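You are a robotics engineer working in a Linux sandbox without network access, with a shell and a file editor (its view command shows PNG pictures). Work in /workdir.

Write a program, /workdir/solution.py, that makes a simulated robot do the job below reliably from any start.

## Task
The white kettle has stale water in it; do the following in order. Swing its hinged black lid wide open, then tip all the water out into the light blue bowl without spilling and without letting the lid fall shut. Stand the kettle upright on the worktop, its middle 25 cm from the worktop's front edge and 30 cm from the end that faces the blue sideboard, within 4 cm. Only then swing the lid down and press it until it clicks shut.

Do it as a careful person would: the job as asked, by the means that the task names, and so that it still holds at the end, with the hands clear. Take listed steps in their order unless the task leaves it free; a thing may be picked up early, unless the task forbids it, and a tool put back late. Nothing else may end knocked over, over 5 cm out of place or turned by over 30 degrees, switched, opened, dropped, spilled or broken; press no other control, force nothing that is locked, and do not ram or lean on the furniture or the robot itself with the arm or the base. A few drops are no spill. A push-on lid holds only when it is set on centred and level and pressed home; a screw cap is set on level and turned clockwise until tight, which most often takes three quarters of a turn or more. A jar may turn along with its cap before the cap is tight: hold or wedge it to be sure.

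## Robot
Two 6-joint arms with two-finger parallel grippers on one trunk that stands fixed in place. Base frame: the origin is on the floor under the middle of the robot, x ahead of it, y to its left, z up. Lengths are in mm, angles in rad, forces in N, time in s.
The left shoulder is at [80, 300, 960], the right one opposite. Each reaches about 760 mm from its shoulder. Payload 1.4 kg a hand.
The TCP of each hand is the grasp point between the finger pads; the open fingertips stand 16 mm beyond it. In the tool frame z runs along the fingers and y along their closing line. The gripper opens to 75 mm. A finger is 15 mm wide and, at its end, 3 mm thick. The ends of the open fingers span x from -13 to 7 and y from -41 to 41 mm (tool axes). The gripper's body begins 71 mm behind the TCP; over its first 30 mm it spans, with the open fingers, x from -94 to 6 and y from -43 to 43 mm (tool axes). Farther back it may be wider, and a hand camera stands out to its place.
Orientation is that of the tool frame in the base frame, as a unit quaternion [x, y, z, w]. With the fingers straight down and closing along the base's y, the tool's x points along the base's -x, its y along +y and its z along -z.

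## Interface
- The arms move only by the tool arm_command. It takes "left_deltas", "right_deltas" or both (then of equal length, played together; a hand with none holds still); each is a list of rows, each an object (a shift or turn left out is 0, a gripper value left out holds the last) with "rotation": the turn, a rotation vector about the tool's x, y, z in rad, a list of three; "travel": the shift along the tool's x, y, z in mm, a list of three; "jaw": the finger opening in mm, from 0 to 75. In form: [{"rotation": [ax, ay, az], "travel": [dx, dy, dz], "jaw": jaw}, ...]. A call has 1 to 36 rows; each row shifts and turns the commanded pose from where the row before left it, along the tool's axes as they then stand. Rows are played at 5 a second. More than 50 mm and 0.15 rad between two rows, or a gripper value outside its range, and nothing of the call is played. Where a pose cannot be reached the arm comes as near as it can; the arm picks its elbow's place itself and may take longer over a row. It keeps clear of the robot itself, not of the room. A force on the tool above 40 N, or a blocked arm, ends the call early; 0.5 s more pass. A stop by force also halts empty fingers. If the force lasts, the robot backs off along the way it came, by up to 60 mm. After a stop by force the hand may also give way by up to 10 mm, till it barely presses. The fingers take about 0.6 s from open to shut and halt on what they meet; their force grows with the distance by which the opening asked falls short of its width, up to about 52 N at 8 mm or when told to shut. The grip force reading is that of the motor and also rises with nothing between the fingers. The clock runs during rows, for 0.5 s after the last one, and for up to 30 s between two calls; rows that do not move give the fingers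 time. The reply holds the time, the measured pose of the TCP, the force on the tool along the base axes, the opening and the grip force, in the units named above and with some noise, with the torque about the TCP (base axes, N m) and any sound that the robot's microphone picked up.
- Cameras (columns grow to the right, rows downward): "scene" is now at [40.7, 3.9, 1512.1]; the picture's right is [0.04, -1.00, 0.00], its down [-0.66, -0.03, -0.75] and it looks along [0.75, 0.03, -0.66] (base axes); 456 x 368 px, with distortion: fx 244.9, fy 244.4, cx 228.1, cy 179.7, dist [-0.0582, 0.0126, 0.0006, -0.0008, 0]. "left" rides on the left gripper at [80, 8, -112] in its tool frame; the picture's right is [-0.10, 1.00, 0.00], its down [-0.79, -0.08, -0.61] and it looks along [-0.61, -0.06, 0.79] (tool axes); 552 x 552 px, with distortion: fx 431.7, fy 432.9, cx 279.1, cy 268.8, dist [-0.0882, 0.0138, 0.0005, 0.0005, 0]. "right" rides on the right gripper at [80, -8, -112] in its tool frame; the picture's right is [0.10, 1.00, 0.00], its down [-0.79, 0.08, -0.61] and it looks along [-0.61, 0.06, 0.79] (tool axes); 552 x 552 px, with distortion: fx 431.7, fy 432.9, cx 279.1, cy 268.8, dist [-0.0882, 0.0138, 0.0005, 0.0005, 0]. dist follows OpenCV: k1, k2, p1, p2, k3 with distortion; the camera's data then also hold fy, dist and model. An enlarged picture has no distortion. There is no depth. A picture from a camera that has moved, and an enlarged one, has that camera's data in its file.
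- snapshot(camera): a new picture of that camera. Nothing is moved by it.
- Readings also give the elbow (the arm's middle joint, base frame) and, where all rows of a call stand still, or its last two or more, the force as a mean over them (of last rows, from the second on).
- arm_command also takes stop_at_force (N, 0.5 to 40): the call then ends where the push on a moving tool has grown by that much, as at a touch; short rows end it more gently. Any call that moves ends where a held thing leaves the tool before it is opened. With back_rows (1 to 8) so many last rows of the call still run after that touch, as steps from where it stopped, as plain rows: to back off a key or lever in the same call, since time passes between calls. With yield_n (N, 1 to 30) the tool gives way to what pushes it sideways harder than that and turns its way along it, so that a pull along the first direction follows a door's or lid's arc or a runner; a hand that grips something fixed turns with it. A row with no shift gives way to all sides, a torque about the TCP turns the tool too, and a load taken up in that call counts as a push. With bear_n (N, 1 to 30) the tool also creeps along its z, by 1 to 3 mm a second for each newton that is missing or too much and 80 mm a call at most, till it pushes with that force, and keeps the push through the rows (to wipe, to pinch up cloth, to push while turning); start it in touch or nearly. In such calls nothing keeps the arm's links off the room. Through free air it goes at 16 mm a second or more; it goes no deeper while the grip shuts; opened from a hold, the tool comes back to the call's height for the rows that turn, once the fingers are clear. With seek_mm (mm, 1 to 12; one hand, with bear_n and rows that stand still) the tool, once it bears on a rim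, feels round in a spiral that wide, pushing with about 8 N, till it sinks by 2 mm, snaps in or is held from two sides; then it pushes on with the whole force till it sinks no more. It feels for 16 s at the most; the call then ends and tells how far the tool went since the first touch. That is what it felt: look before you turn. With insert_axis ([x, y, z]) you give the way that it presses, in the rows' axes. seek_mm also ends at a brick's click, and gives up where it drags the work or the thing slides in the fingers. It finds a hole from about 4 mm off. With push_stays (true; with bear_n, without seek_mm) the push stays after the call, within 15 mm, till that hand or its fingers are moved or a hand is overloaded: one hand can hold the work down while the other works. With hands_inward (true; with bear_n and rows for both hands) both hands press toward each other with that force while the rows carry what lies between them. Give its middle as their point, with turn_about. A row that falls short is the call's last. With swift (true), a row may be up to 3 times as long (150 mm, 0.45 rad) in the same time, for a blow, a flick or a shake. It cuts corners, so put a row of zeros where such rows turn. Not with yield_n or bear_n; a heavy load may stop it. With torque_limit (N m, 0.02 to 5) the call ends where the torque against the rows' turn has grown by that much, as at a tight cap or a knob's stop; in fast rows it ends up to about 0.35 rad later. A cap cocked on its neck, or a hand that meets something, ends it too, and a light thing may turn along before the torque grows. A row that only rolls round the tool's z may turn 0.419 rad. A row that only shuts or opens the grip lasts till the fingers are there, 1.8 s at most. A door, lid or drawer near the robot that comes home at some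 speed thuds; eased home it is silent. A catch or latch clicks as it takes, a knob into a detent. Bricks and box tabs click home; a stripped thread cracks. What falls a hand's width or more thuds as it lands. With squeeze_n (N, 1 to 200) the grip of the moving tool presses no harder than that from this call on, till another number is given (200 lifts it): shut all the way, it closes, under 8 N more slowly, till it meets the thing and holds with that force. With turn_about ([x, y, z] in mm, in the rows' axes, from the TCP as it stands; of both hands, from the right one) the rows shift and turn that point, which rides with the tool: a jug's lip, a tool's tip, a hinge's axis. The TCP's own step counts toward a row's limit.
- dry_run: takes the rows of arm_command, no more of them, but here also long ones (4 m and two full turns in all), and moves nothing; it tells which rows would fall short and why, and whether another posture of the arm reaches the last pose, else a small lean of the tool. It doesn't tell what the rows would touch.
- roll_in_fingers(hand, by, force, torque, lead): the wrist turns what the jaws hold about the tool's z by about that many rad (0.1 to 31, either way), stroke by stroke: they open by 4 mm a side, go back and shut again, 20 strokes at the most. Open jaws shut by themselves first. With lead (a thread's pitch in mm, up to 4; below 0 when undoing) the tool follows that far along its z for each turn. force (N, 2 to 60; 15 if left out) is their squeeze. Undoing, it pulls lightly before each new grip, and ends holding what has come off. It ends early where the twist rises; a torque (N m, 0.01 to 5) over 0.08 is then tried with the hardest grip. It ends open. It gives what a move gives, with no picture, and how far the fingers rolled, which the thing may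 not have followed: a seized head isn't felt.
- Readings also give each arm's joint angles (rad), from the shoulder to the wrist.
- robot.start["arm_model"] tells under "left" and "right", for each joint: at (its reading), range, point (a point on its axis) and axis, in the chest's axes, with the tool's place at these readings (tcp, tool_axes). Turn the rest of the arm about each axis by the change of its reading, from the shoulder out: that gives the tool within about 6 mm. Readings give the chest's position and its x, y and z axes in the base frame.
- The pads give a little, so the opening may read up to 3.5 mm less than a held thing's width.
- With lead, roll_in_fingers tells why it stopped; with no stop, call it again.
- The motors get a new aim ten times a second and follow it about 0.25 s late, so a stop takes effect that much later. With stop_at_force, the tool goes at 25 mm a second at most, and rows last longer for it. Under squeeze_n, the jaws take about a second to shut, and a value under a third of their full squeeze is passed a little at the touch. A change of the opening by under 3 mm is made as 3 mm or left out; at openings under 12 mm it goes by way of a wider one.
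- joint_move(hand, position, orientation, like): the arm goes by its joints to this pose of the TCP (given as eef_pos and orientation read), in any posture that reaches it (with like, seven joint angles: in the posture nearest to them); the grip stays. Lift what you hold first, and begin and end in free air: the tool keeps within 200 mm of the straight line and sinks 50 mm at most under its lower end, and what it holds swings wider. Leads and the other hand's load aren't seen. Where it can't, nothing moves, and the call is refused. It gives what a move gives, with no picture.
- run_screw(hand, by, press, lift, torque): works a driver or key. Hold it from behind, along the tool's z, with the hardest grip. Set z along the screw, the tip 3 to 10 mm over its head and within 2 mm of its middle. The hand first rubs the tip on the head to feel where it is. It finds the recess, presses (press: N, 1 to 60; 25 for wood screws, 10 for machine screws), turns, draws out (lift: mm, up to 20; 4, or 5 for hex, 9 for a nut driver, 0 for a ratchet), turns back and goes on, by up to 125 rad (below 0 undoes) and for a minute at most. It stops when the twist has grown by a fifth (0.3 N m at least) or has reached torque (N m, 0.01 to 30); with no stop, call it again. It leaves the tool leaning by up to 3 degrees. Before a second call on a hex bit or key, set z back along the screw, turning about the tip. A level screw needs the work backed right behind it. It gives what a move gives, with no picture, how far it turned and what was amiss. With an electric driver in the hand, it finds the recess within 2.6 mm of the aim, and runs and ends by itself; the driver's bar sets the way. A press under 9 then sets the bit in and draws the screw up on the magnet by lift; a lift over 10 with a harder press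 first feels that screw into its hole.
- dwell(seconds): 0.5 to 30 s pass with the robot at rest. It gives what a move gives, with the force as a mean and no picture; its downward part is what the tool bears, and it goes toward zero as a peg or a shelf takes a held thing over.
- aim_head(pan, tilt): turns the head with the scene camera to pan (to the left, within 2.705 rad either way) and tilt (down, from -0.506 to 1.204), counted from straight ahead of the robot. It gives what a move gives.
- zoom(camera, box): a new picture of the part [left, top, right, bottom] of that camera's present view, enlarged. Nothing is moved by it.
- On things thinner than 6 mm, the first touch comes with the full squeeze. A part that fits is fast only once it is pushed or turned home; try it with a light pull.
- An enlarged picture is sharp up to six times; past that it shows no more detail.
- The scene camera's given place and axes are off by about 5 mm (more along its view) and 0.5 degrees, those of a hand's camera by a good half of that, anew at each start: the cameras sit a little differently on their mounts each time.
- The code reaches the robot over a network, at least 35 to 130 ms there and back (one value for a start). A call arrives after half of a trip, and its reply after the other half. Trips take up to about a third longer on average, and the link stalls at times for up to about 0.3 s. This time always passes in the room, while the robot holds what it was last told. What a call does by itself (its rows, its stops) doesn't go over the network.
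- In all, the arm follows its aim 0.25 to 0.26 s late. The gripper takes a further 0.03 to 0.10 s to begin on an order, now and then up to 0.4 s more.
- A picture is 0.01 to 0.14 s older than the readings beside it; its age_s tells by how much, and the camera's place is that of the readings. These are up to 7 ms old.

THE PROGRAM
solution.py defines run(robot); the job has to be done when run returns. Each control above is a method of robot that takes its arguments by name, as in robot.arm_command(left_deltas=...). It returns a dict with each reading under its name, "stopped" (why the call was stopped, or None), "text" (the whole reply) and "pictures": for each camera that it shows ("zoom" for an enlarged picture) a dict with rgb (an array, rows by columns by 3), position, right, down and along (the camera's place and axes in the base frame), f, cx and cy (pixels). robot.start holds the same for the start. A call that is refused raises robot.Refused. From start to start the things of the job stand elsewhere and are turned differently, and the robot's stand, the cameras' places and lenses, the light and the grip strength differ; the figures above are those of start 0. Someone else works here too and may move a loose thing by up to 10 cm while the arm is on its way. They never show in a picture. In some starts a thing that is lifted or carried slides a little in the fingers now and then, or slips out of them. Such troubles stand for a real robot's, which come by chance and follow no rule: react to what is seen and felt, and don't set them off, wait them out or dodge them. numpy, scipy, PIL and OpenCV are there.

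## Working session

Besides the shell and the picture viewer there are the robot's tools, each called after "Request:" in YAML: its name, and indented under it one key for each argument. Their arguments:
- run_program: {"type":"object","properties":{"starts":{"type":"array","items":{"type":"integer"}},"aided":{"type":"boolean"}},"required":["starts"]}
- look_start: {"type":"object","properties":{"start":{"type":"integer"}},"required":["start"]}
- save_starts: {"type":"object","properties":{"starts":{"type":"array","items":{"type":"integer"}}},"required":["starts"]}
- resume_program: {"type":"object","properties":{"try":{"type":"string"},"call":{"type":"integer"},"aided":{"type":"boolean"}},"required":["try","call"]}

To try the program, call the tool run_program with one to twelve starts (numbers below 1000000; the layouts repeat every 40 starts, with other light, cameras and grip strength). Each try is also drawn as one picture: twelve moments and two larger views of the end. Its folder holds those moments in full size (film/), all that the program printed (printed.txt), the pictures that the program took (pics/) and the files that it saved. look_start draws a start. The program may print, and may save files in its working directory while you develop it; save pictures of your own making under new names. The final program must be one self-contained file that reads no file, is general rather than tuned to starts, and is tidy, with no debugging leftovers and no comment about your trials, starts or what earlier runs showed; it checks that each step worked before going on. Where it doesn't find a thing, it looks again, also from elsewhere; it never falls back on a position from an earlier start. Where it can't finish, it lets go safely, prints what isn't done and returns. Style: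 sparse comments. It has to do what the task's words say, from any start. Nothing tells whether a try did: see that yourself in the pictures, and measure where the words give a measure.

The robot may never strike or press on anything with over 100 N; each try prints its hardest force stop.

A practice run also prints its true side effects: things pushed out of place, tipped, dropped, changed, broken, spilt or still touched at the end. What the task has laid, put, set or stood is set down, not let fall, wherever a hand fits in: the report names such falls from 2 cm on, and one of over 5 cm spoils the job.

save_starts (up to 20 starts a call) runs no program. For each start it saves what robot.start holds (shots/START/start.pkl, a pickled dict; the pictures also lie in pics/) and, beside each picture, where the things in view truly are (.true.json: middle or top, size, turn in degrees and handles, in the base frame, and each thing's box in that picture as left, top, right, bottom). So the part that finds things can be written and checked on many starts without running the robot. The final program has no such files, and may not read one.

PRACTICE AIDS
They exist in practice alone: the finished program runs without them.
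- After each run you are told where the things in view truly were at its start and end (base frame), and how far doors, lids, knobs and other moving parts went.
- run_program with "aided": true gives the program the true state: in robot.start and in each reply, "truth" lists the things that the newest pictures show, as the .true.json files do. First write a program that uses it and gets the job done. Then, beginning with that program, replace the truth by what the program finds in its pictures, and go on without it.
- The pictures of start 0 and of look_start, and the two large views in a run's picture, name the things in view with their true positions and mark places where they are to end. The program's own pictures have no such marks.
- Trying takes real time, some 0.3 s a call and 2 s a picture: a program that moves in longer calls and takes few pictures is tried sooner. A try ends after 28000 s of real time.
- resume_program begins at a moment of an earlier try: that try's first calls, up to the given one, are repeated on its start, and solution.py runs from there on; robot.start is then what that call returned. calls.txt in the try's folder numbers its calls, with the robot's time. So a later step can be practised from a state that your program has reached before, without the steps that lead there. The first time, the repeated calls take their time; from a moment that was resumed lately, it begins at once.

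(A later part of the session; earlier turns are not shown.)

View /workdir/view/all0.png

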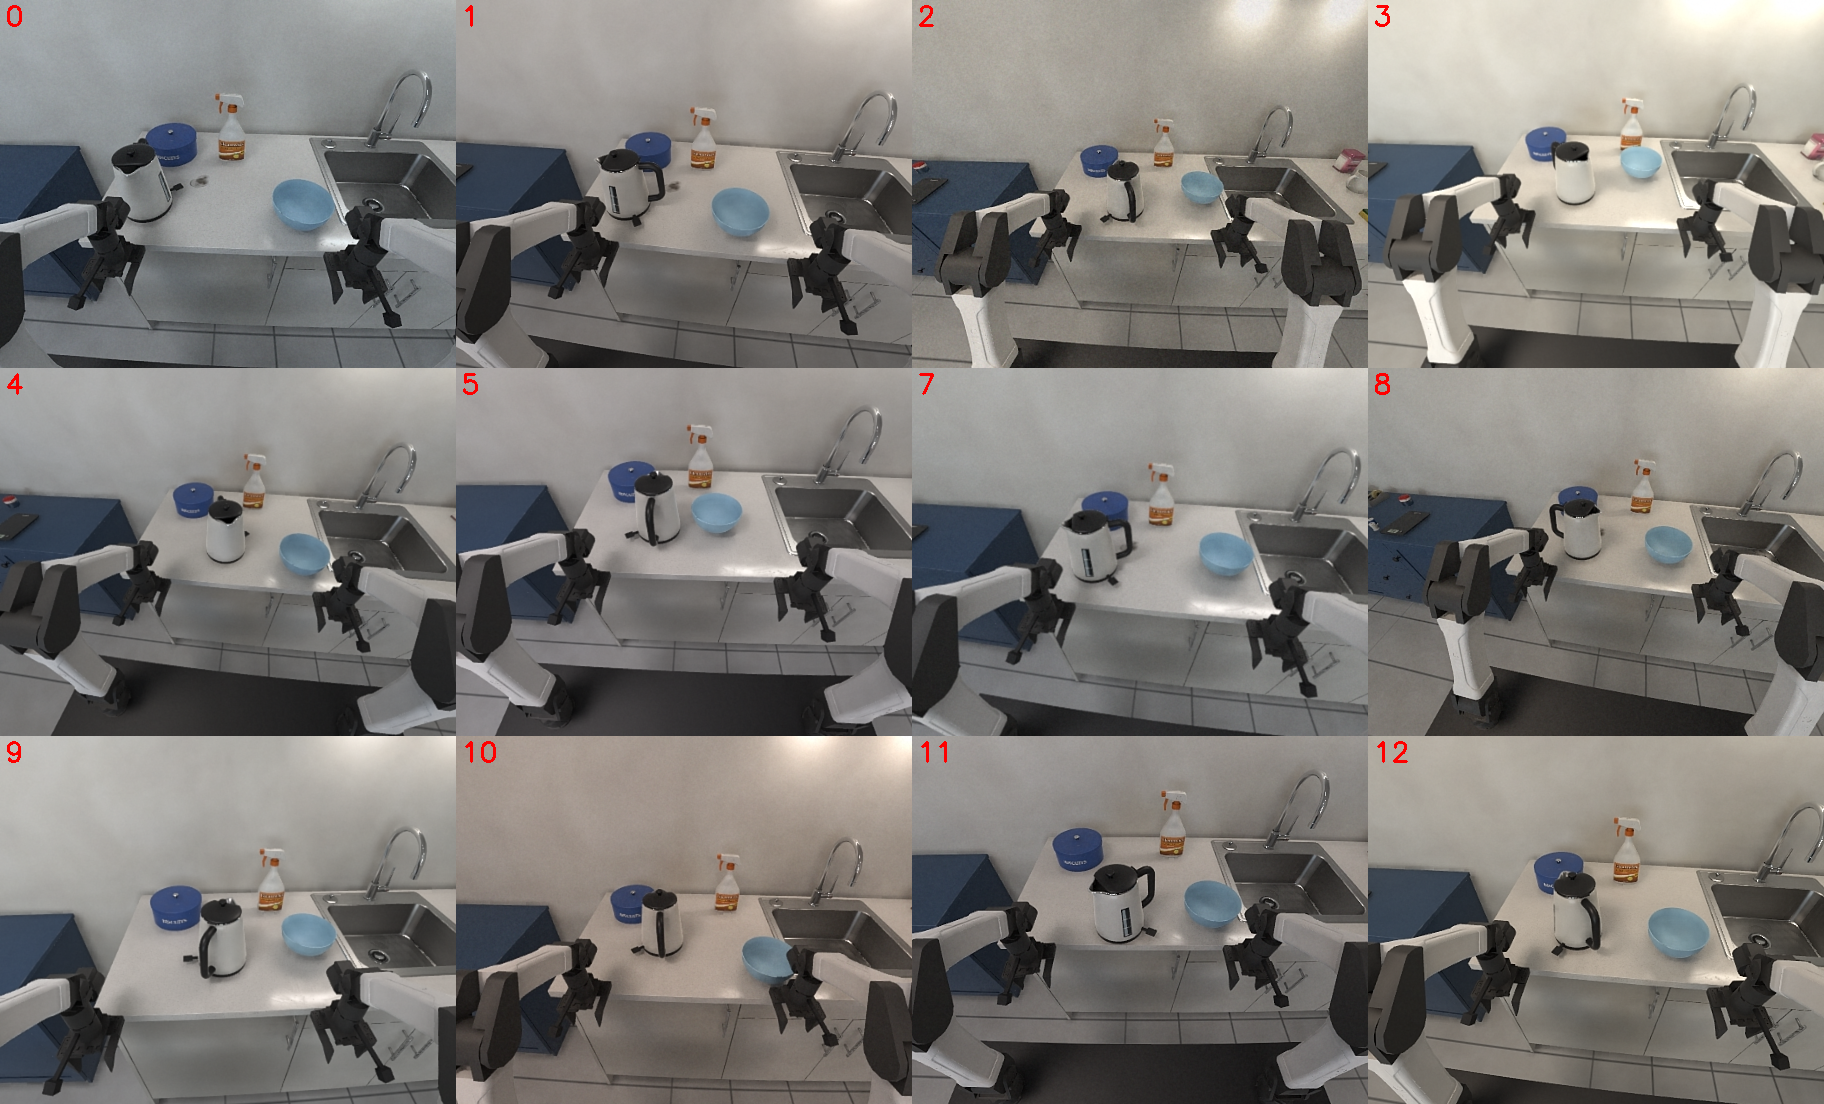

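View /workdir/view/all1.png

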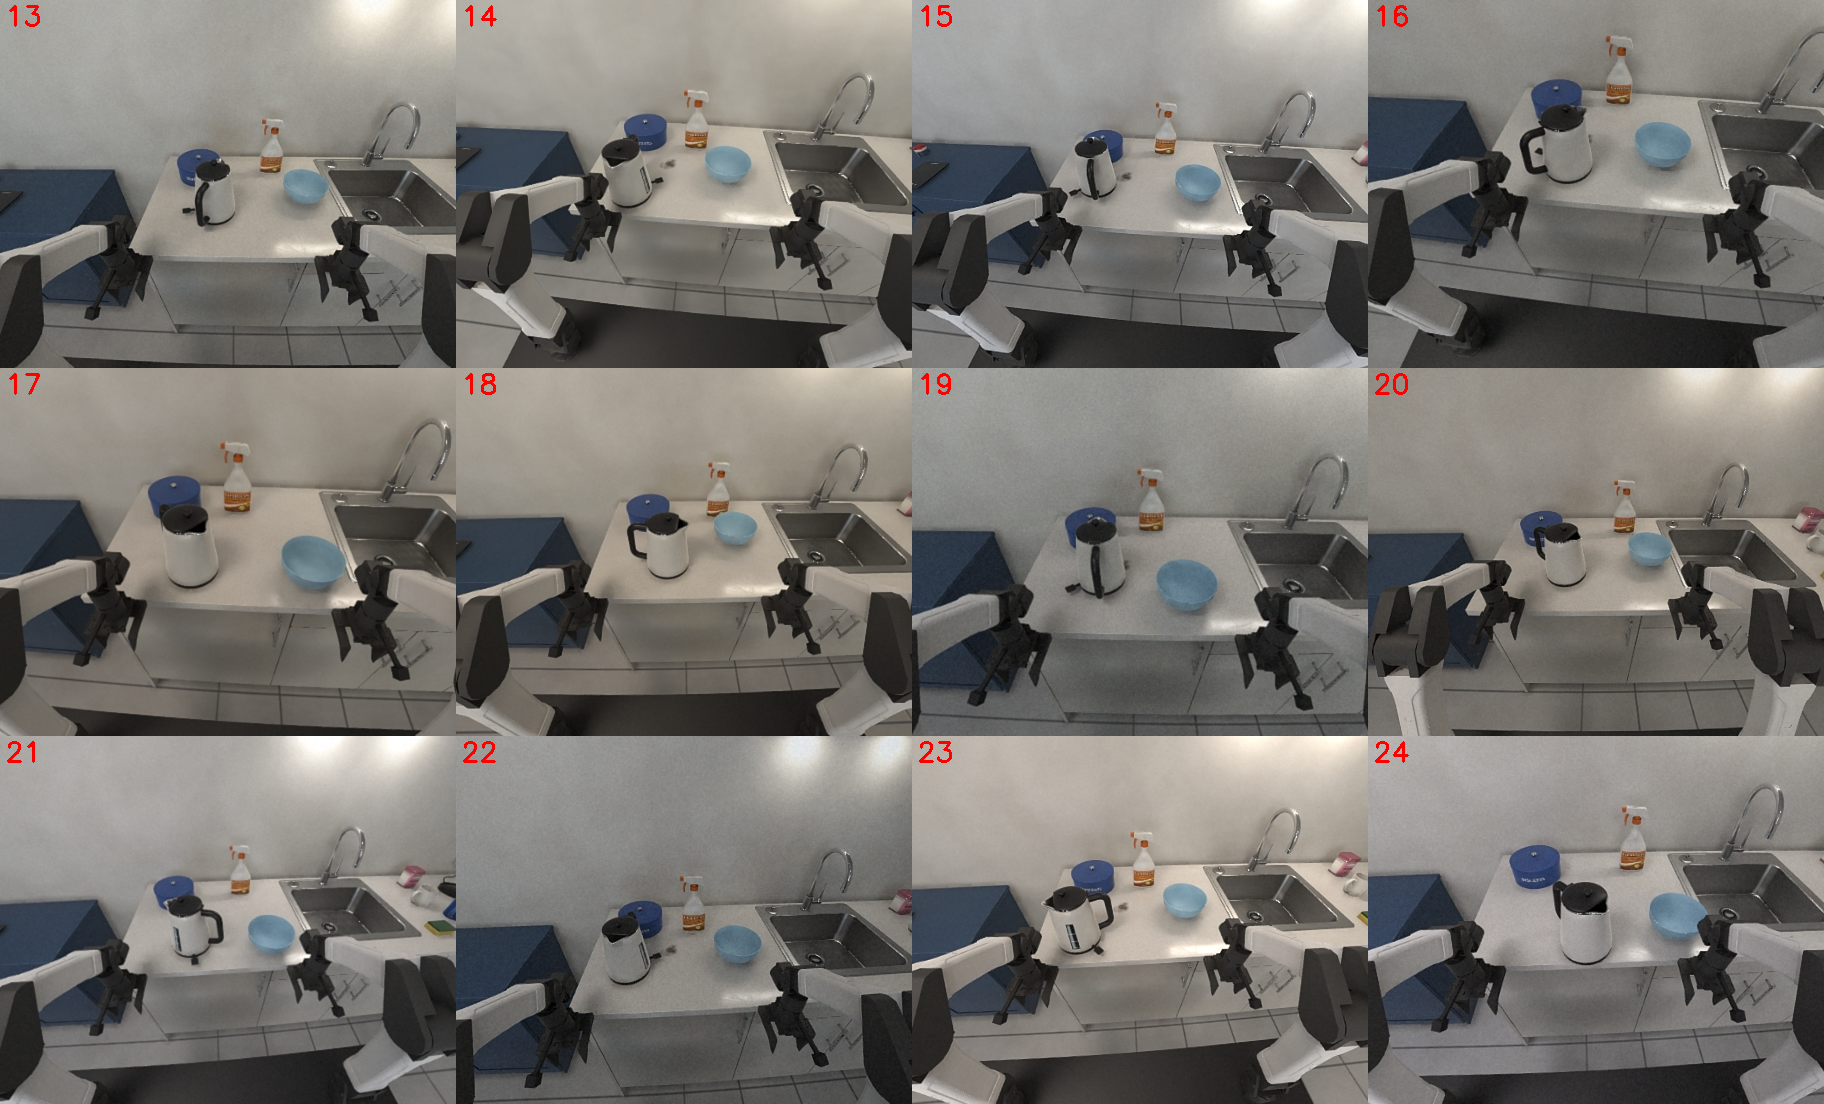

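View /workdir/view/all2.png

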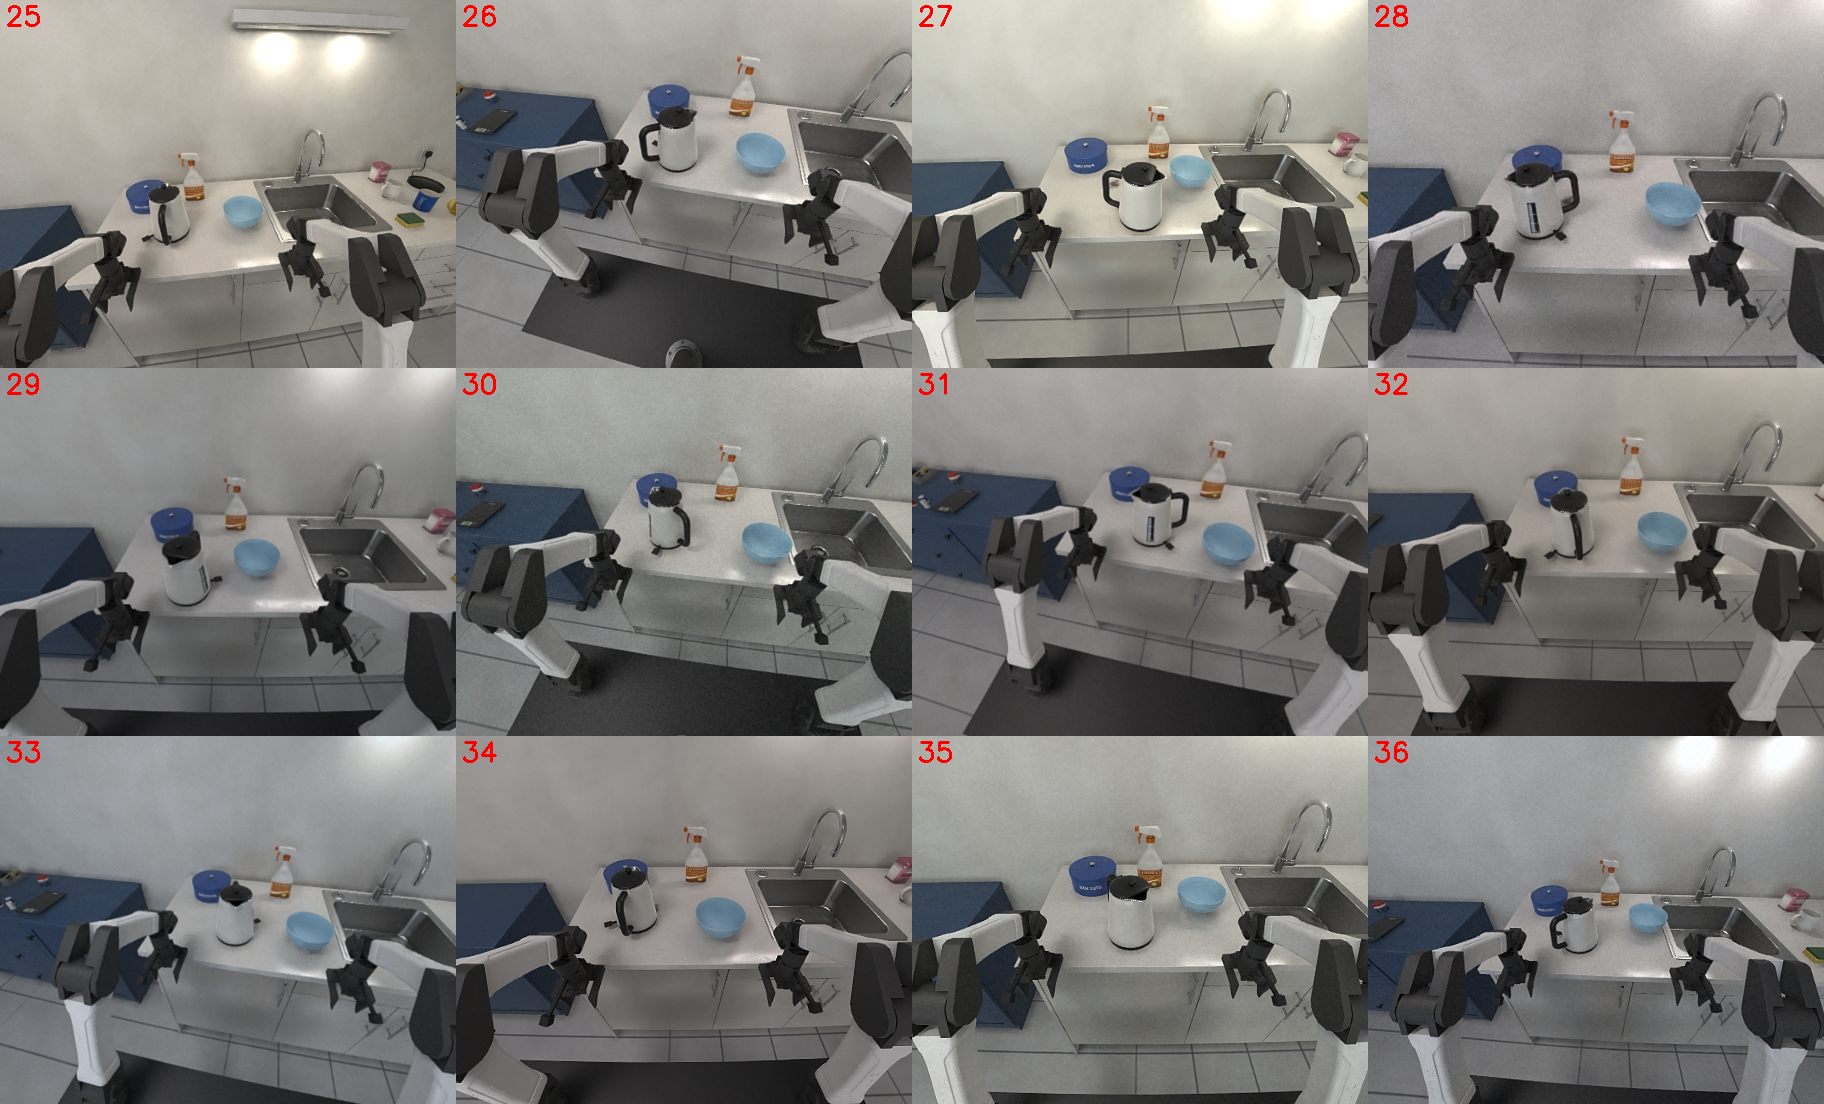

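```bash
cd /workdir; python3 -c "
import json,glob,pickle,numpy as np
for s in range(40):
    try: t=json.load(open(f'shots/{s}/pics/000_scene.true.json'))
    except: continue
    st=pickle.load(open(f'shots/{s}/start.pkl','rb'))
    d={th['name']:th for th in t['things']}
    l=d['kettle lid'];k=d['kettle'];b=d['bowl']
    w=[v for n,v in d.items() if 'worktop' in n]
    do=[v for n,v in d.items() if 'door' in n]
    sc=st['pictures']['scene']
    print(s,'lid',l['centre'][:2],'yaw',k['yaw'],'bowl',b['centre'][:2],'wt',w[0]['top'][:2] if w else None,'door',do[0]['pivot'][:2] if do else None,'f',sc['f'],sc['position'], 'x0',round(st['left_eef_pos'][0]))
"
```

```text
0 lid [585.0, 285.0] yaw 7.0 bowl [549.0, -199.0] wt [738.0, 73.0] door [468.0, 428.0] f 244.9 [  40.7    3.9 1512.1] x0 307
1 lid [590.0, 268.0] yaw -88.0 bowl [545.0, -112.0] wt [738.0, 73.0] door [468.0, 428.0] f 228.3 [  40.7   10.4 1513.3] x0 307
2 lid [624.0, 91.0] yaw -160.0 bowl [709.0, -234.0] wt None door [518.0, 428.0] f 196.6 [  42.8    3.9 1516.6] x0 397
3 lid [642.0, 130.0] yaw 47.0 bowl [781.0, -139.0] wt None door [518.0, 478.0] f 209.6 [  40.1    5.6 1511. ] x0 397
4 lid [597.0, 72.0] yaw 17.0 bowl [545.0, -221.0] wt None door [468.0, 428.0] f 199.4 [  36.6    8.1 1505.1] x0 307
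5 lid [627.0, 121.0] yaw -180.0 bowl [661.0, -86.0] wt None door [468.0, 428.0] f 224.5 [  34.5    3.8 1501.3] x0 308
7 lid [585.0, 231.0] yaw -73.0 bowl [639.0, -210.0] wt [738.0, 73.0] door [468.0, 428.0] f 230.6 [  39.5   10.3 1510.7] x0 304
8 lid [648.0, 181.0] yaw 80.0 bowl [654.0, -160.0] wt [788.0, 73.0] door [518.0, 428.0] f 201.6 [  37.5   14.4 1508.2] x0 397
9 lid [623.0, -11.0] yaw 156.0 bowl [673.0, -303.0] wt None door None f 253.4 [  43.8   -4.1 1519. ] x0 306
10 lid [716.0, 110.0] yaw -174.0 bowl [585.0, -252.0] wt None door [518.0, 428.0] f 235.3 [  44.6    3.5 1521.3] x0 394
11 lid [511.0, 67.0] yaw -54.0 bowl [547.0, -226.0] wt None door [468.0, 428.0] f 232.9 [3.3500e+01 9.0000e-01 1.4997e+03] x0 306
12 lid [586.0, 135.0] yaw -145.0 bowl [564.0, -171.0] wt [738.0, 73.0] door [468.0, 428.0] f 243.7 [  39.3    8.9 1510. ] x0 308
13 lid [632.0, 70.0] yaw 162.0 bowl [721.0, -295.0] wt [738.0, -27.0] door None f 213.0 [  43.4    1.9 1517.9] x0 306
14 lid [534.0, 247.0] yaw -3.0 bowl [660.0, -111.0] wt [738.0, 73.0] door [468.0, 428.0] f 209.0 [  37.2    6.9 1506. ] x0 308
15 lid [636.0, 236.0] yaw -169.0 bowl [629.0, -177.0] wt [738.0, 73.0] door [468.0, 428.0] f 196.4 [  39.4    6.3 1509.7] x0 307
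16 lid [565.0, 162.0] yaw 130.0 bowl [643.0, -137.0] wt [738.0, 73.0] door [468.0, 428.0] f 241.5 [  32.     8.7 1498.4] x0 304
17 lid [554.0, 146.0] yaw 47.0 bowl [544.0, -205.0] wt [738.0, 73.0] door [468.0, 428.0] f 256.4 [  38.4    5.2 1507.7] x0 307
18 lid [585.0, 62.0] yaw 86.0 bowl [731.0, -218.0] wt [738.0, -27.0] door None f 208.6 [ 3.9400e+01 -1.3000e+00  1.5093e+03] x0 306
19 lid [635.0, 137.0] yaw -174.0 bowl [561.0, -128.0] wt [738.0, 23.0] door None f 248.7 [  42.9    1.9 1516.7] x0 306
20 lid [661.0, 121.0] yaw 62.0 bowl [740.0, -222.0] wt None door [518.0, 428.0] f 214.5 [ 4.3200e+01 -3.0000e-01  1.5173e+03] x0 398
21 lid [564.0, 103.0] yaw -110.0 bowl [534.0, -206.0] wt None door None f 190.5 [  40.6   -6.1 1512.1] x0 306
22 lid [615.0, 179.0] yaw -8.0 bowl [662.0, -234.0] wt [738.0, -27.0] door None f 215.4 [  45.6   -4.4 1524.2] x0 306
23 lid [541.0, 183.0] yaw -75.0 bowl [666.0, -234.0] wt [738.0, -27.0] door None f 201.6 [  38.    -6.2 1507.2] x0 306
24 lid [500.0, 13.0] yaw 43.0 bowl [551.0, -278.0] wt None door None f 236.6 [  37.4   -4.  1505.8] x0 307
25 lid [700.0, 165.0] yaw -178.0 bowl [722.0, -153.0] wt None door [518.0, 478.0] f 196.7 [  46.7  -11.2 1529. ] x0 398
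26 lid [561.0, 151.0] yaw 126.0 bowl [594.0, -155.0] wt [738.0, 73.0] door [468.0, 428.0] f 200.2 [  29.3   15.2 1496.1] x0 307
27 lid [570.0, -31.0] yaw 75.0 bowl [762.0, -255.0] wt None door None f 212.6 [  42.2   -3.5 1515.1] x0 398
28 lid [649.0, 199.0] yaw -73.0 bowl [687.0, -232.0] wt [788.0, 73.0] door [518.0, 428.0] f 254.1 [  44.3    3.  1520. ] x0 397
29 lid [526.0, 136.0] yaw -13.0 bowl [636.0, -117.0] wt [738.0, 73.0] door [468.0, 428.0] f 206.8 [4.1800e+01 3.0000e-01 1.5142e+03] x0 306
30 lid [608.0, 152.0] yaw -134.0 bowl [566.0, -222.0] wt [738.0, 73.0] door [468.0, 428.0] f 199.0 [  33.8   11.2 1501.3] x0 307
31 lid [640.0, 96.0] yaw -72.0 bowl [582.0, -182.0] wt None door [518.0, 428.0] f 207.4 [  33.4   17.  1502.3] x0 399
32 lid [608.0, 101.0] yaw -163.0 bowl [623.0, -221.0] wt [788.0, 23.0] door None f 213.4 [  36.2    2.6 1503.8] x0 396
33 lid [648.0, 95.0] yaw 9.0 bowl [652.0, -195.0] wt None door [518.0, 428.0] f 201.7 [  40.8   16.  1515.2] x0 397
34 lid [637.0, 181.0] yaw 174.0 bowl [589.0, -136.0] wt [738.0, 73.0] door [468.0, 428.0] f 210.9 [  38.7   -0.  1508.2] x0 305
35 lid [621.0, 41.0] yaw 36.0 bowl [766.0, -221.0] wt None door None f 237.2 [4.0300e+01 7.0000e-01 1.5111e+03] x0 400
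36 lid [654.0, 112.0] yaw 136.0 bowl [774.0, -199.0] wt None door [518.0, 478.0] f 189.0 [  43.6    4.9 1518.5] x0 397
37 lid [560.0, 126.0] yaw 123.0 bowl [537.0, -143.0] wt [738.0, 73.0] door [468.0, 428.0] f 209.0 [  37.    12.7 1506.8] x0 306
38 lid [638.0, 109.0] yaw 111.0 bowl [749.0, -238.0] wt [788.0, 23.0] door None f 216.1 [  34.9    5.2 1502.1] x0 394
39 lid [640.0, 196.0] yaw 129.0 bowl [627.0, -245.0] wt [738.0, 23.0] door None f 246.0 [ 4.1500e+01 -1.4000e+00  1.5136e+03] x0 309
```

```bash
cd /workdir; mkdir -p dev; cat > dev/kin.py <<'EOF'
import numpy as np
from scipy.spatial.transform import Rotation as Rot

def unit(v):
    v = np.asarray(v, float)
    return v / np.linalg.norm(v)

def rot(axis, angle):
    return Rot.from_rotvec(unit(axis) * angle).as_matrix()

def pose(R, p):
    T = np.eye(4)
    T[:3, :3], T[:3, 3] = R, p
    return T

def read_pose(r, hand):
    return pose(Rot.from_quat(r[hand + "_orientation"]).as_matrix(), r[hand + "_eef_pos"])

def tool_frame(z, x):
    z = unit(z)
    x = unit(np.asarray(x, float) - z * np.dot(x, z))
    return np.column_stack([x, np.cross(z, x), z])
EOF
cat > dev/exp1.py <<'EOF'
import pickle
def rows_between(A, B, jaw=None, step=30, turn=0.12):
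    n = int(max(1, np.ceil(np.linalg.norm(B[:3,3]-A[:3,3])/step), np.ceil(Rot.from_matrix(A[:3,:3].T@B[:3,:3]).magnitude()/turn)))
    rv = Rot.from_matrix(A[:3,:3].T@B[:3,:3]).as_rotvec()
    rows=[]; P=A
    for i in range(1,n+1):
        Q = pose(A[:3,:3]@Rot.from_rotvec(rv*i/n).as_matrix(), A[:3,3]+(B[:3,3]-A[:3,3])*i/n)
        D = np.linalg.inv(P)@Q
        row={"travel":D[:3,3].tolist(),"rotation":Rot.from_matrix(D[:3,:3]).as_rotvec().tolist()}
        if jaw is not None: row["jaw"]=jaw
        rows.append(row); P=Q
    return rows

def run(robot):
    s = robot.start
    log=[]
    tr = {t['name']:t for t in s['truth']}
    print(s['truth'])
    b = tr['kettle']['box']
    cx,cy=(b[0]+b[2])/2,(b[1]+b[3])/2
    r = robot.zoom(camera="scene", box=[cx-55,cy-55,cx+55,cy+55]); log.append(r)
    print(r['text']); print({k:v for k,v in r['pictures']['zoom'].items() if k!='rgb'}, r['pictures']['zoom']['rgb'].shape, list(r.keys()))
    b = tr['bowl']['box']
    cx,cy=(b[0]+b[2])/2,(b[1]+b[3])/2
    r = robot.zoom(camera="scene", box=[cx-45,cy-45,cx+45,cy+45]); log.append(r)
    A = read_pose(s,'left')
    B = A.copy(); B[2,3]+=250; B[0,3]-=20
    r = robot.arm_command(left_deltas=rows_between(A,B)); log.append(r)
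    print(r['text'], list(r['pictures']), list(r.keys()))
    k = np.array(tr['kettle lid']['centre'])
    for p,zd in [([370,k[1],1080],[1,0,0.45]),([400,k[1],1200],[1,0,0]),([480,k[1],1300],[1,0,-0.7])]:
        C = pose(tool_frame(zd,[0,0,-1]) if False else tool_frame(zd,[0,0,1]), p)
        d = robot.dry_run(left_deltas=rows_between(B,C)); print(d['text'])
        r = robot.arm_command(left_deltas=rows_between(B,C)); B=C
        print(p, r['text']); log.append(r)
        r = robot.snapshot(camera='left'); log.append(r)
    pickle.dump(log,open('log.pkl','wb'))
EOF
cat dev/kin.py dev/exp1.py > solution.py
```

```text
(no output)
```

Request:
run_program:
  starts: [1]
  aided: true

```text
start 1: the program crashed; ended at 0 s after 0 calls; force stops 0; side effects: none; picture: runs/003_start1/film.png
truly, at the start (base frame, mm): kettle lid middle [590.0, 268.0, 1109.0], turned to -0.0 degrees (shut 0.0, open 82.0); kettle middle [590.0, 240.0, 1008.0], turned -88.0 degrees; bowl middle [545.0, -112.0, 951.0], turned 147.0 degrees; left sink counter worktop top [738.0, 73.0, 910.0], turned -90.0 degrees; kettle switch middle [494.0, 212.0, 932.0], turned to -0.0 degrees (shut 0.0, open 14.0); sink counter cupboard door middle [477.0, 128.0, 515.0], turned to 0.0 degrees (shut 0.0, open 94.0)
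truly, at the end (base frame, mm): kettle lid middle [590.0, 268.0, 1109.0], turned to -0.0 degrees (shut 0.0, open 82.0); kettle middle [590.0, 240.0, 1008.0], turned -88.0 degrees; bowl middle [545.0, -112.0, 951.0], turned 147.0 degrees; left sink counter worktop top [738.0, 73.0, 910.0], turned -90.0 degrees; kettle switch middle [494.0, 212.0, 932.0], turned to -0.0 degrees (shut 0.0, open 14.0); sink counter cupboard door middle [477.0, 128.0, 515.0], turned to 0.0 degrees (shut 0.0, open 94.0)
truly, parts that move: kettle lid turns from 0 (shut) to 82 (open) degrees: -0 at the start, -0 to -0 on the way, -0 at the end; kettle switch turns from 0 (shut) to 14 (open) degrees: -0 at the start, -0 to -0 on the way, -0 at the end; sink counter cupboard door turns from 0 (shut) to 94 (open) degrees: 0 at the start, 0 to 0 on the way, 0 at the end
[{'name': 'kettle lid', 'centre': [590.0, 268.0, 1109.0], 'handles': [[589.0, 284.0, 1132.0]], 'moves': 'turns', 'axis': [1.0, 0.03, 0.0], 'pivot': [591.0, 210.0, 1109.0], 'now': -0.0, 'shut_open': [0.0, 82.0]}, {'name': 'kettle', 'centre': [590.0, 240.0, 1008.0], 'size': [219.0, 156.0, 196.0], 'yaw': -88.0, 'tilt': 0, 'foot_top_z': [910.0, 1106.0], 'handles': [[593.0, 146.0, 1023.0]]}, {'name': 'bowl', 'centre': [545.0, -112.0, 951.0], 'size': [180.0, 175.0, 82.0], 'yaw': 147.0, 'tilt': 0, 'foot_top_z': [910.0, 992.0]}, {'name': 'left sink counter worktop', 'top': [738.0, 73.0, 910.0], 'size': [747.0, 596.0], 'yaw': -90.0}, {'name': 'kettle switch', 'centre': [494.0, 212.0, 932.0], 'handles': [[490.0, 210.0, 936.0]], 'moves': 'turns', 'axis': [0.53, -0.85, 0.0], 'pivot': [528.0, 233.0, 932.0], 'now': -0.0, 'shut_open': [0.0, 14.0]}, {'name': 'sink counter cupboard door', 'centre': [477.0, 128.0, 515.0], 'handles': [[430.0,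 -126.0, 756.0]], 'moves': 'turns', 'axis': [0.0, 0.0, -1.0], 'pivot': [468.0, 428.0, 514.0], 'now': 0.0, 'shut_open': [0.0, 94.0]}]
Traceback (most recent call last):
  File "solution.py", line 41, in run
    b = tr['kettle']['box']
        ~~~~~~~~~~~~^^^^^^^
KeyError: 'box'
```

Request:
run_program:
  starts: [1]
  aided: true

```text
start 1: the program ran to its end; ended at 9 s after 12 calls; force stops 0; side effects: none; picture: runs/004_start1/film.png
truly, at the start (base frame, mm): kettle lid middle [590.0, 268.0, 1109.0], turned to -0.0 degrees (shut 0.0, open 82.0); kettle middle [590.0, 240.0, 1008.0], turned -88.0 degrees; bowl middle [545.0, -112.0, 951.0], turned 147.0 degrees; left sink counter worktop top [738.0, 73.0, 910.0], turned -90.0 degrees; kettle switch middle [494.0, 212.0, 932.0], turned to -0.0 degrees (shut 0.0, open 14.0); sink counter cupboard door middle [477.0, 128.0, 515.0], turned to 0.0 degrees (shut 0.0, open 94.0)
truly, at the end (base frame, mm): kettle lid middle [590.0, 268.0, 1109.0], turned to -0.0 degrees (shut 0.0, open 82.0); kettle middle [590.0, 240.0, 1008.0], turned -88.0 degrees; bowl middle [545.0, -112.0, 951.0], turned 147.0 degrees; left sink counter worktop top [738.0, 73.0, 910.0], turned -90.0 degrees; kettle switch middle [494.0, 212.0, 932.0], turned to -0.0 degrees (shut 0.0, open 14.0)
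truly, parts that move: kettle lid turns from 0 (shut) to 82 (open) degrees: -0 at the start, -0 to -0 on the way, -0 at the end; kettle switch turns from 0 (shut) to 14 (open) degrees: -0 at the start, -0 to -0 on the way, -0 at the end; sink counter cupboard door turns from 0 (shut) to 94 (open) degrees: 0 at the start, 0 to 0 on the way, 0 at the end
joints allow a turn about the tool's z of: [1.92, -2.793]
chest position: [-0.1, 0.1, 960.0]
chest axes: [[1.0, 0.0, 0.0], [0.0, 1.0, 0.0], [0.0, 0.0, 1.0]]
head pan, tilt: [0.119, 0.707]
left hand would fall short: row 1, 2, 3 (row 1: joint 5 at its end (1 is at the shoulder); short by 23.0 mm and 0.087 rad; another posture of the arm reaches the last pose)
[400, np.float64(268.0), 1200] clock: 7.5
left_eef_pos: [345.4, 280.3, 998.9]
left_orientation: [0.456, 0.559, 0.692, -0.006]
left_force: [1.9, -2.0, -1.9]
left_moment: [-0.02, 0.01, 0.03]
left_gripper_width: 75.0
left_grip_force: 0.1
left_joint angles: [0.691, 0.319, 0.0, 2.197, 0.983, 3.096, -0.333]
left_elbow: [139.1, 234.2, 1211.1]
left hand out of reach, approached as far as the arm can: row 1 (row 1: joint 5 at its end (1 is at the shoulder); short by 24.0 mm and 0.087 rad)
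right_eef_pos: [307.0, -298.5, 884.2]
right_orientation: [-0.004, 1.0, 0.003, 0.004]
right_force: [0.1, -0.6, -0.6]
right_moment: [-0.05, -0.02, 0.03]
right_gripper_width: 75.0
right_grip_force: 0.1
right_joint angles: [0.005, 0.138, 0.0, 2.065, 0.932, 1.566, -0.005]
right_elbow: [117.0, -300.0, 1220.9]
left joints allow a turn about the tool's z of: [1.745, -2.967]
chest position: [-0.1, 0.1, 960.0]
chest axes: [[1.0, 0.0, 0.0], [0.0, 1.0, 0.0], [0.0, 0.0, 1.0]]
head pan, tilt: [0.119, 0.707]
left hand would fall short: row 1, 2, 3 (row 1: joint 5 at its end (1 is at the shoulder); short by 20.0 mm and 0.087 rad; another posture of the arm reaches the last pose)
[480, np.float64(268.0), 1300] clock: 8.8
left_eef_pos: [345.2, 280.7, 999.3]
left_orientation: [0.457, 0.559, 0.692, -0.004]
left_force: [2.7, -4.2, -3.6]
left_moment: [-0.03, -0.03, -0.01]
left_gripper_width: 75.0
left_grip_force: 0.0
left_joint angles: [0.691, 0.29, 0.0, 2.225, 0.899, 3.096, -0.419]
left_elbow: [134.1, 239.0, 1213.0]
left hand out of reach, approached as far as the arm can: row 1 (row 1: joint 5 at its end (1 is at the shoulder); short by 20.0 mm and 0.087 rad)
right_eef_pos: [307.0, -298.5, 884.2]
right_orientation: [-0.004, 1.0, 0.003, 0.004]
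right_force: [0.2, 0.2, -0.3]
right_moment: [0.02, 0.02, 0.02]
right_gripper_width: 75.0
right_grip_force: 0.0
right_joint angles: [0.005, 0.138, 0.0, 2.065, 0.932, 1.566, -0.005]
right_elbow: [117.0, -300.0, 1220.9]
left joints allow a turn about the tool's z of: [1.745, -2.967]
chest position: [-0.1, 0.1, 960.0]
chest axes: [[1.0, 0.0, 0.0], [0.0, 1.0, 0.0], [0.0, 0.0, 1.0]]
head pan, tilt: [0.119, 0.707]
```

```bash
cd /workdir; ls runs/004_start1 runs/004_start1/*/; cat runs/004_start1/calls.txt | cut -c1-200; head -40 runs/004_start1/printed.txt | cut -c1-400
```

```text
runs/004_start1:
calls.txt
film
film.png
log.pkl
pics
printed.txt
solution.py

runs/004_start1/film/:
00_0s.png
01_0s.png
02_0s.png
03_6s.png
04_6s.png
05_6s.png
06_6s.png
07_6s.png
08_6s.png
09_9s.png
10_9s.png
11_9s.png

runs/004_start1/pics/:
000_left.json
000_left.png
000_right.json
000_right.png
000_scene.json
000_scene.png
001_zoom.json
001_zoom.png
002_zoom.json
002_zoom.png
007_left.json
007_left.png
010_left.json
010_left.png
013_left.json
013_left.png
1 0.1 s zoom
2 0.2 s zoom
3 2.0 s arm_command
4 2.2 s dry_run
5 6.5 s arm_command
6 6.6 s snapshot
7 6.7 s dry_run
8 7.5 s arm_command
9 7.7 s snapshot
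10 7.8 s dry_run
11 8.8 s arm_command
12 9.0 s snapshot
3.33 times; it has an f, cx and cy of its own
{'position': array([  40.7,   10.4, 1513.3]), 'right': array([ 0.1184, -0.993 ,  0.    ]), 'down': array([-0.6451, -0.0769, -0.7602]), 'along': array([ 0.7548,  0.09  , -0.6497]), 'f': 760.3, 'cx': 392.1, 'cy': 174.1, 'age_s': 0.025} (373, 456, 3) ['stopped', 'text', '3.33 times; it has an f, cx and cy of its own', 'truth', 'pictures']
clock: 2.0
left_eef_pos: [294.0, 301.2, 1031.9]
left_orientation: [0.003, 1.0, 0.005, -0.003]
left_force: [0.1, 0.2, -1.2]
left_moment: [0.01, 0.01, 0.02]
left_gripper_width: 75.0
left_grip_force: 0.0
left_joint angles: [0.002, 0.045, 0.0, 1.574, 1.529, 1.58, -0.003]
left_elbow: [92.1, 300.0, 1224.1]
left hand out of reach, approached as far as the arm can: row 6 (row 6: joint 4 at its end (1 is at the shoulder); short by 17.0 mm and 0.0 rad)
right_eef_pos: [307.0, -298.5, 884.2]
right_orientation: [-0.004, 1.0, 0.003, 0.004]
right_force: [0.2, 0.1, -0.1]
right_moment: [0.01, 0.0, 0.03]
right_gripper_width: 75.0
right_grip_force: 0.0
right_joint angles: [0.005, 0.138, 0.0, 2.065, 0.932, 1.566, -0.005]
right_elbow: [117.0, -300.0, 1220.9]
left joints allow a turn about the tool's z of: [1.745, -1.745]
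chest position: [-0.1, 0.1, 960.0]
chest axes: [[1.0, 0.0, 0.0], [0.0, 1.0, 0.0], [0.0, 0.0, 1.0]]
head pan, tilt: [0.119, 0.707] [] ['stopped', 'text', 'clock', 'left_eef_pos', 'left_orientation', 'left_force', 'left_moment', 'left_gripper_width', 'left_grip_force', 'left_joint angles', 'left_elbow', 'left hand out of reach, approached as far as the arm can', 'right_eef_pos', 'right_orientation', 'right_force', 'right_moment', 'right_gripper_width', 'right_grip_force', 'right_joint angles', 'r
left hand would fall short: row 18, 19, 20, 21, 22, 23, 24, 25, 26, 27 (row 18: joint 5 at its end (1 is at the shoulder); short by 5.0 mm and 0.14 rad; no clear posture reaches the last pose from here)
[370, np.float64(268.0), 1080] clock: 6.5
left_eef_pos: [345.1, 280.3, 997.4]
left_orientation: [0.456, 0.559, 0.692, -0.006]
left_force: [1.9, -4.3, -3.3]
left_moment: [-0.03, -0.02, 0.0]
left_gripper_width: 75.0
left_grip_force: 0.0
left_joint angles: [0.693, 0.332, 0.0, 2.19, 1.011, 3.096, -0.3]
left_elbow: [142.0, 232.0, 1210.0]
left hand out of reach, approached as far as the arm can: row 18 (row 18: joint 5 at its end (1 is at the shoulder); short by 4.0 mm and 0.105 rad)
right_eef_pos: [307.0, -298.5, 884.2]
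right_orientation: [-0.004, 1.0, 0.003, 0.004]
right_force: [0.5, -0.4, 0.5]
right_moment: [-0.04, 0.04, 0.01]
right_gripper_width: 75.0
```

View /workdir/runs/004_start1/film.png

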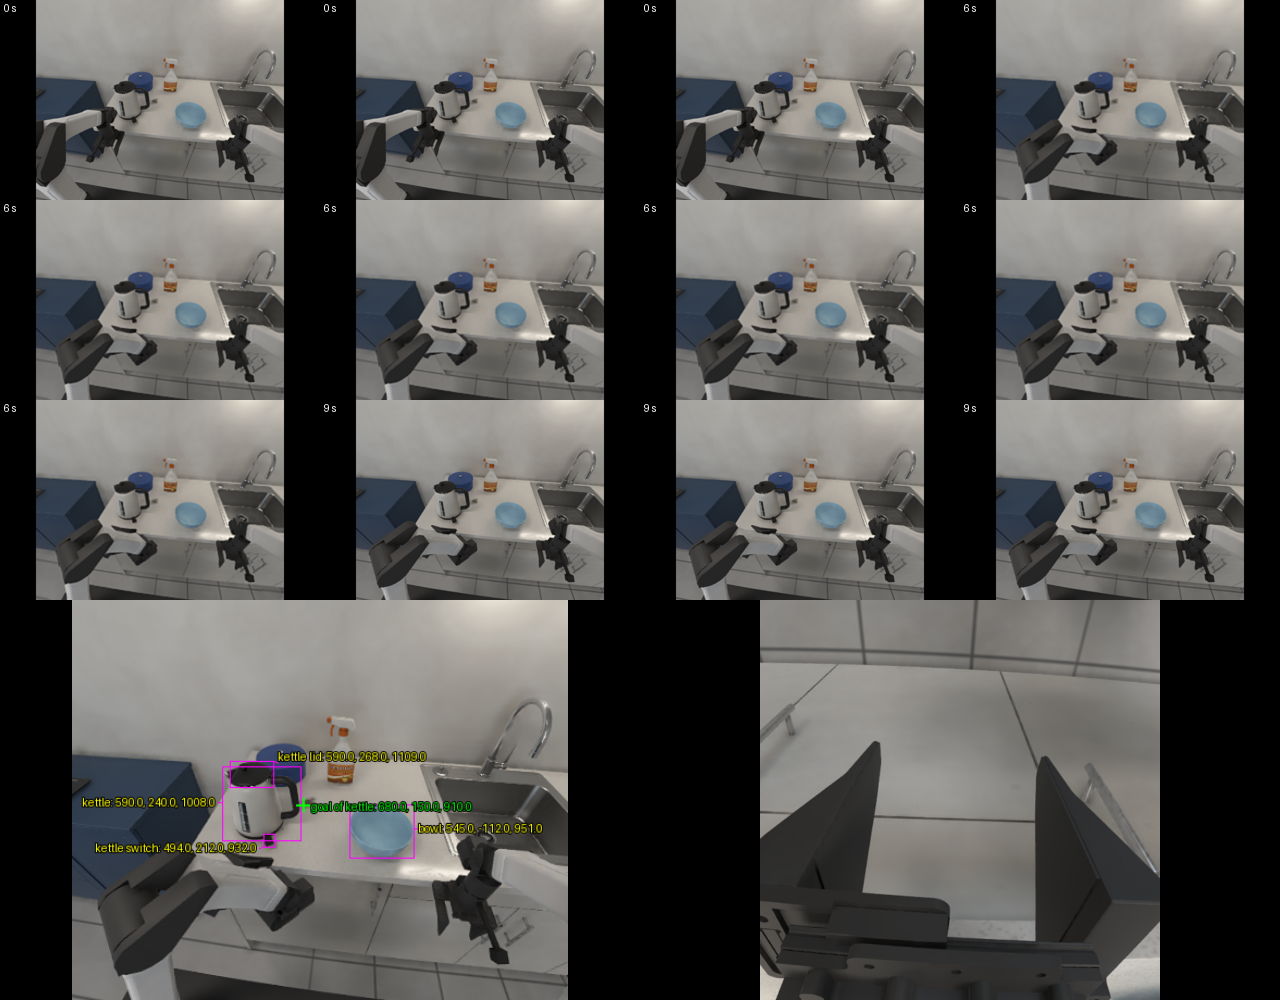

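```bash
cd /workdir; cat >> dev/kin.py <<'EOF'

SIDE = {"left": -1.0, "right": 1.0}
UPPER, FORE, FORE_BEND, WRIST = 264.0, 252.2, 0.2402, 74.0
TCP_OFF = np.array([44.0, 0.0, 166.3])
LIMITS = np.array([[-2.583, 3.019], [-1.536, 2.059], [0.035, 3.054], [-1.536, 1.536], [0.035, 3.107], [-2.059, 2.059]])

def forward(hand, q):
    s = SIDE[hand]
    R1 = rot([0, 0, 1], s * q[0])
    link = lambda l, a: R1 @ np.array([l * np.sin(a), 0, l * np.cos(a)])
    p2 = np.array([60, -300 * s, 960.0]) + R1[:, 0] * 20
    p3 = p2 + link(UPPER, q[1])
    p4 = p3 + link(FORE, q[1] + q[2] - FORE_BEND)
    p5 = p4 + link(WRIST, q[1] + q[2] + q[3])
    R = R1 @ rot([0, 1, 0], q[1] + q[2] + q[3]) @ rot([1, 0, 0], s * (q[4] - np.pi / 2)) @ rot([0, 0, 1], s * q[5])
    return pose(R, p5 + R @ TCP_OFF)

def inverse(hand, T):
    """Joint angles, the margin to the nearest limit (rad) and the joints' places for poses [..., 4, 4]."""
    s = SIDE[hand]
    R = T[..., :3, :3]
    p5 = T[..., :3, 3] - R @ TCP_OFF
    foot = np.array([60, -300 * s, 960.0])
    d = p5 - foot
    az = np.arctan2(d[..., 1], d[..., 0])
    c, n = np.cos(az)[..., None], np.sin(az)[..., None]
    out, side = c * R[..., 0, :] + n * R[..., 1, :], c * R[..., 1, :] - n * R[..., 0, :]
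    yaw = np.arcsin(np.clip(-side[..., 2], -1, 1))
    pitch = np.arctan2(out[..., 2], R[..., 2, 2])
    pitch = np.where(pitch < -0.8, pitch + 2 * np.pi, pitch)
    roll = np.arctan2(side[..., 0], side[..., 1])
    r = np.hypot(d[..., 0], d[..., 1]) - 20 - WRIST * np.sin(pitch)
    h = d[..., 2] - WRIST * np.cos(pitch)
    span = np.hypot(r, h)
    bend = np.arccos(np.clip((span ** 2 - UPPER ** 2 - FORE ** 2) / (2 * UPPER * FORE), -1, 1))
    q2 = np.arctan2(r, h) - np.arctan2(FORE * np.sin(bend), UPPER + FORE * np.cos(bend))
    q3 = bend + FORE_BEND
    q = np.stack([s * az, q2, q3, pitch - q2 - q3, s * yaw + np.pi / 2, s * roll], -1)
    margin = np.minimum(q - LIMITS[:, 0], LIMITS[:, 1] - q).min(-1)
    margin = np.minimum(margin, (UPPER + FORE - span) / 100)
    flat = np.concatenate([c, n, 0 * c], -1)
    up = np.array([0, 0, 1.0])
    p2 = foot + 20 * flat
    p3 = p2 + UPPER * (np.sin(q2)[..., None] * flat + np.cos(q2)[..., None] * up)
    p4 = p2 + r[..., None] * flat + h[..., None] * up
    return q, margin, np.stack([p2, p3, p4, p5], -2)
EOF
cat > /tmp/t.py <<'EOF'
exec(open('dev/kin.py').read())
import pickle
np.set_printoptions(precision=3,suppress=True)
log=pickle.load(open('runs/004_start1/log.pkl','rb'))
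for r in log:
    if 'left_eef_pos' in r:
        for h in ('left','right'):
            q=np.delete(r[h+'_joint angles'],2); T=forward(h,q); M=read_pose(r,h)
            print(h,(np.linalg.inv(T)@M)[:3,3], Rot.from_matrix(T[:3,:3].T@M[:3,:3]).as_rotvec(), inverse(h,M)[0]-q)
import cv2
a=[cv2.resize(cv2.imread(f'runs/004_start1/pics/00{i}_zoom.png'),None,fx=2,fy=2,interpolation=cv2.INTER_CUBIC) for i in (1,2)]
print([x.shape for x in a])
cv2.imwrite('view/a.png',np.hstack([x[:700] for x in a]))
print(log[0]['text'])
EOF
python3 /tmp/t.py
```

```text
left [-0.093  0.006 -0.048] [-0.001 -0.     0.001] [ 0.001  0.    -0.    -0.     0.001 -0.   ]
right [-0.029 -0.314  0.354] [-0.001 -0.001  0.002] [-0.002 -0.001  0.002 -0.003 -0.001 -0.   ]
left [ 0.007 -0.292  0.273] [-0.     0.     0.001] [-0.001 -0.004  0.006 -0.017  0.001 -0.017]
right [-0.029 -0.314  0.354] [-0.001 -0.001  0.002] [-0.002 -0.001  0.002 -0.003 -0.001 -0.   ]
left [-0.02   0.104 -0.08 ] [-0.001  0.     0.002] [ 0.     0.001 -0.     0.002  0.001  0.001]
right [-0.029 -0.314  0.354] [-0.001 -0.001  0.002] [-0.002 -0.001  0.002 -0.003 -0.001 -0.   ]
left [-0.087  0.199 -0.062] [-0.002  0.    -0.001] [ 0.    -0.001  0.001 -0.005  0.002 -0.004]
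right [-0.029 -0.314  0.354] [-0.001 -0.001  0.002] [-0.002 -0.001  0.002 -0.003 -0.001 -0.   ]
[(746, 912, 3), (746, 912, 3)]
3.33 times; it has an f, cx and cy of its own
```

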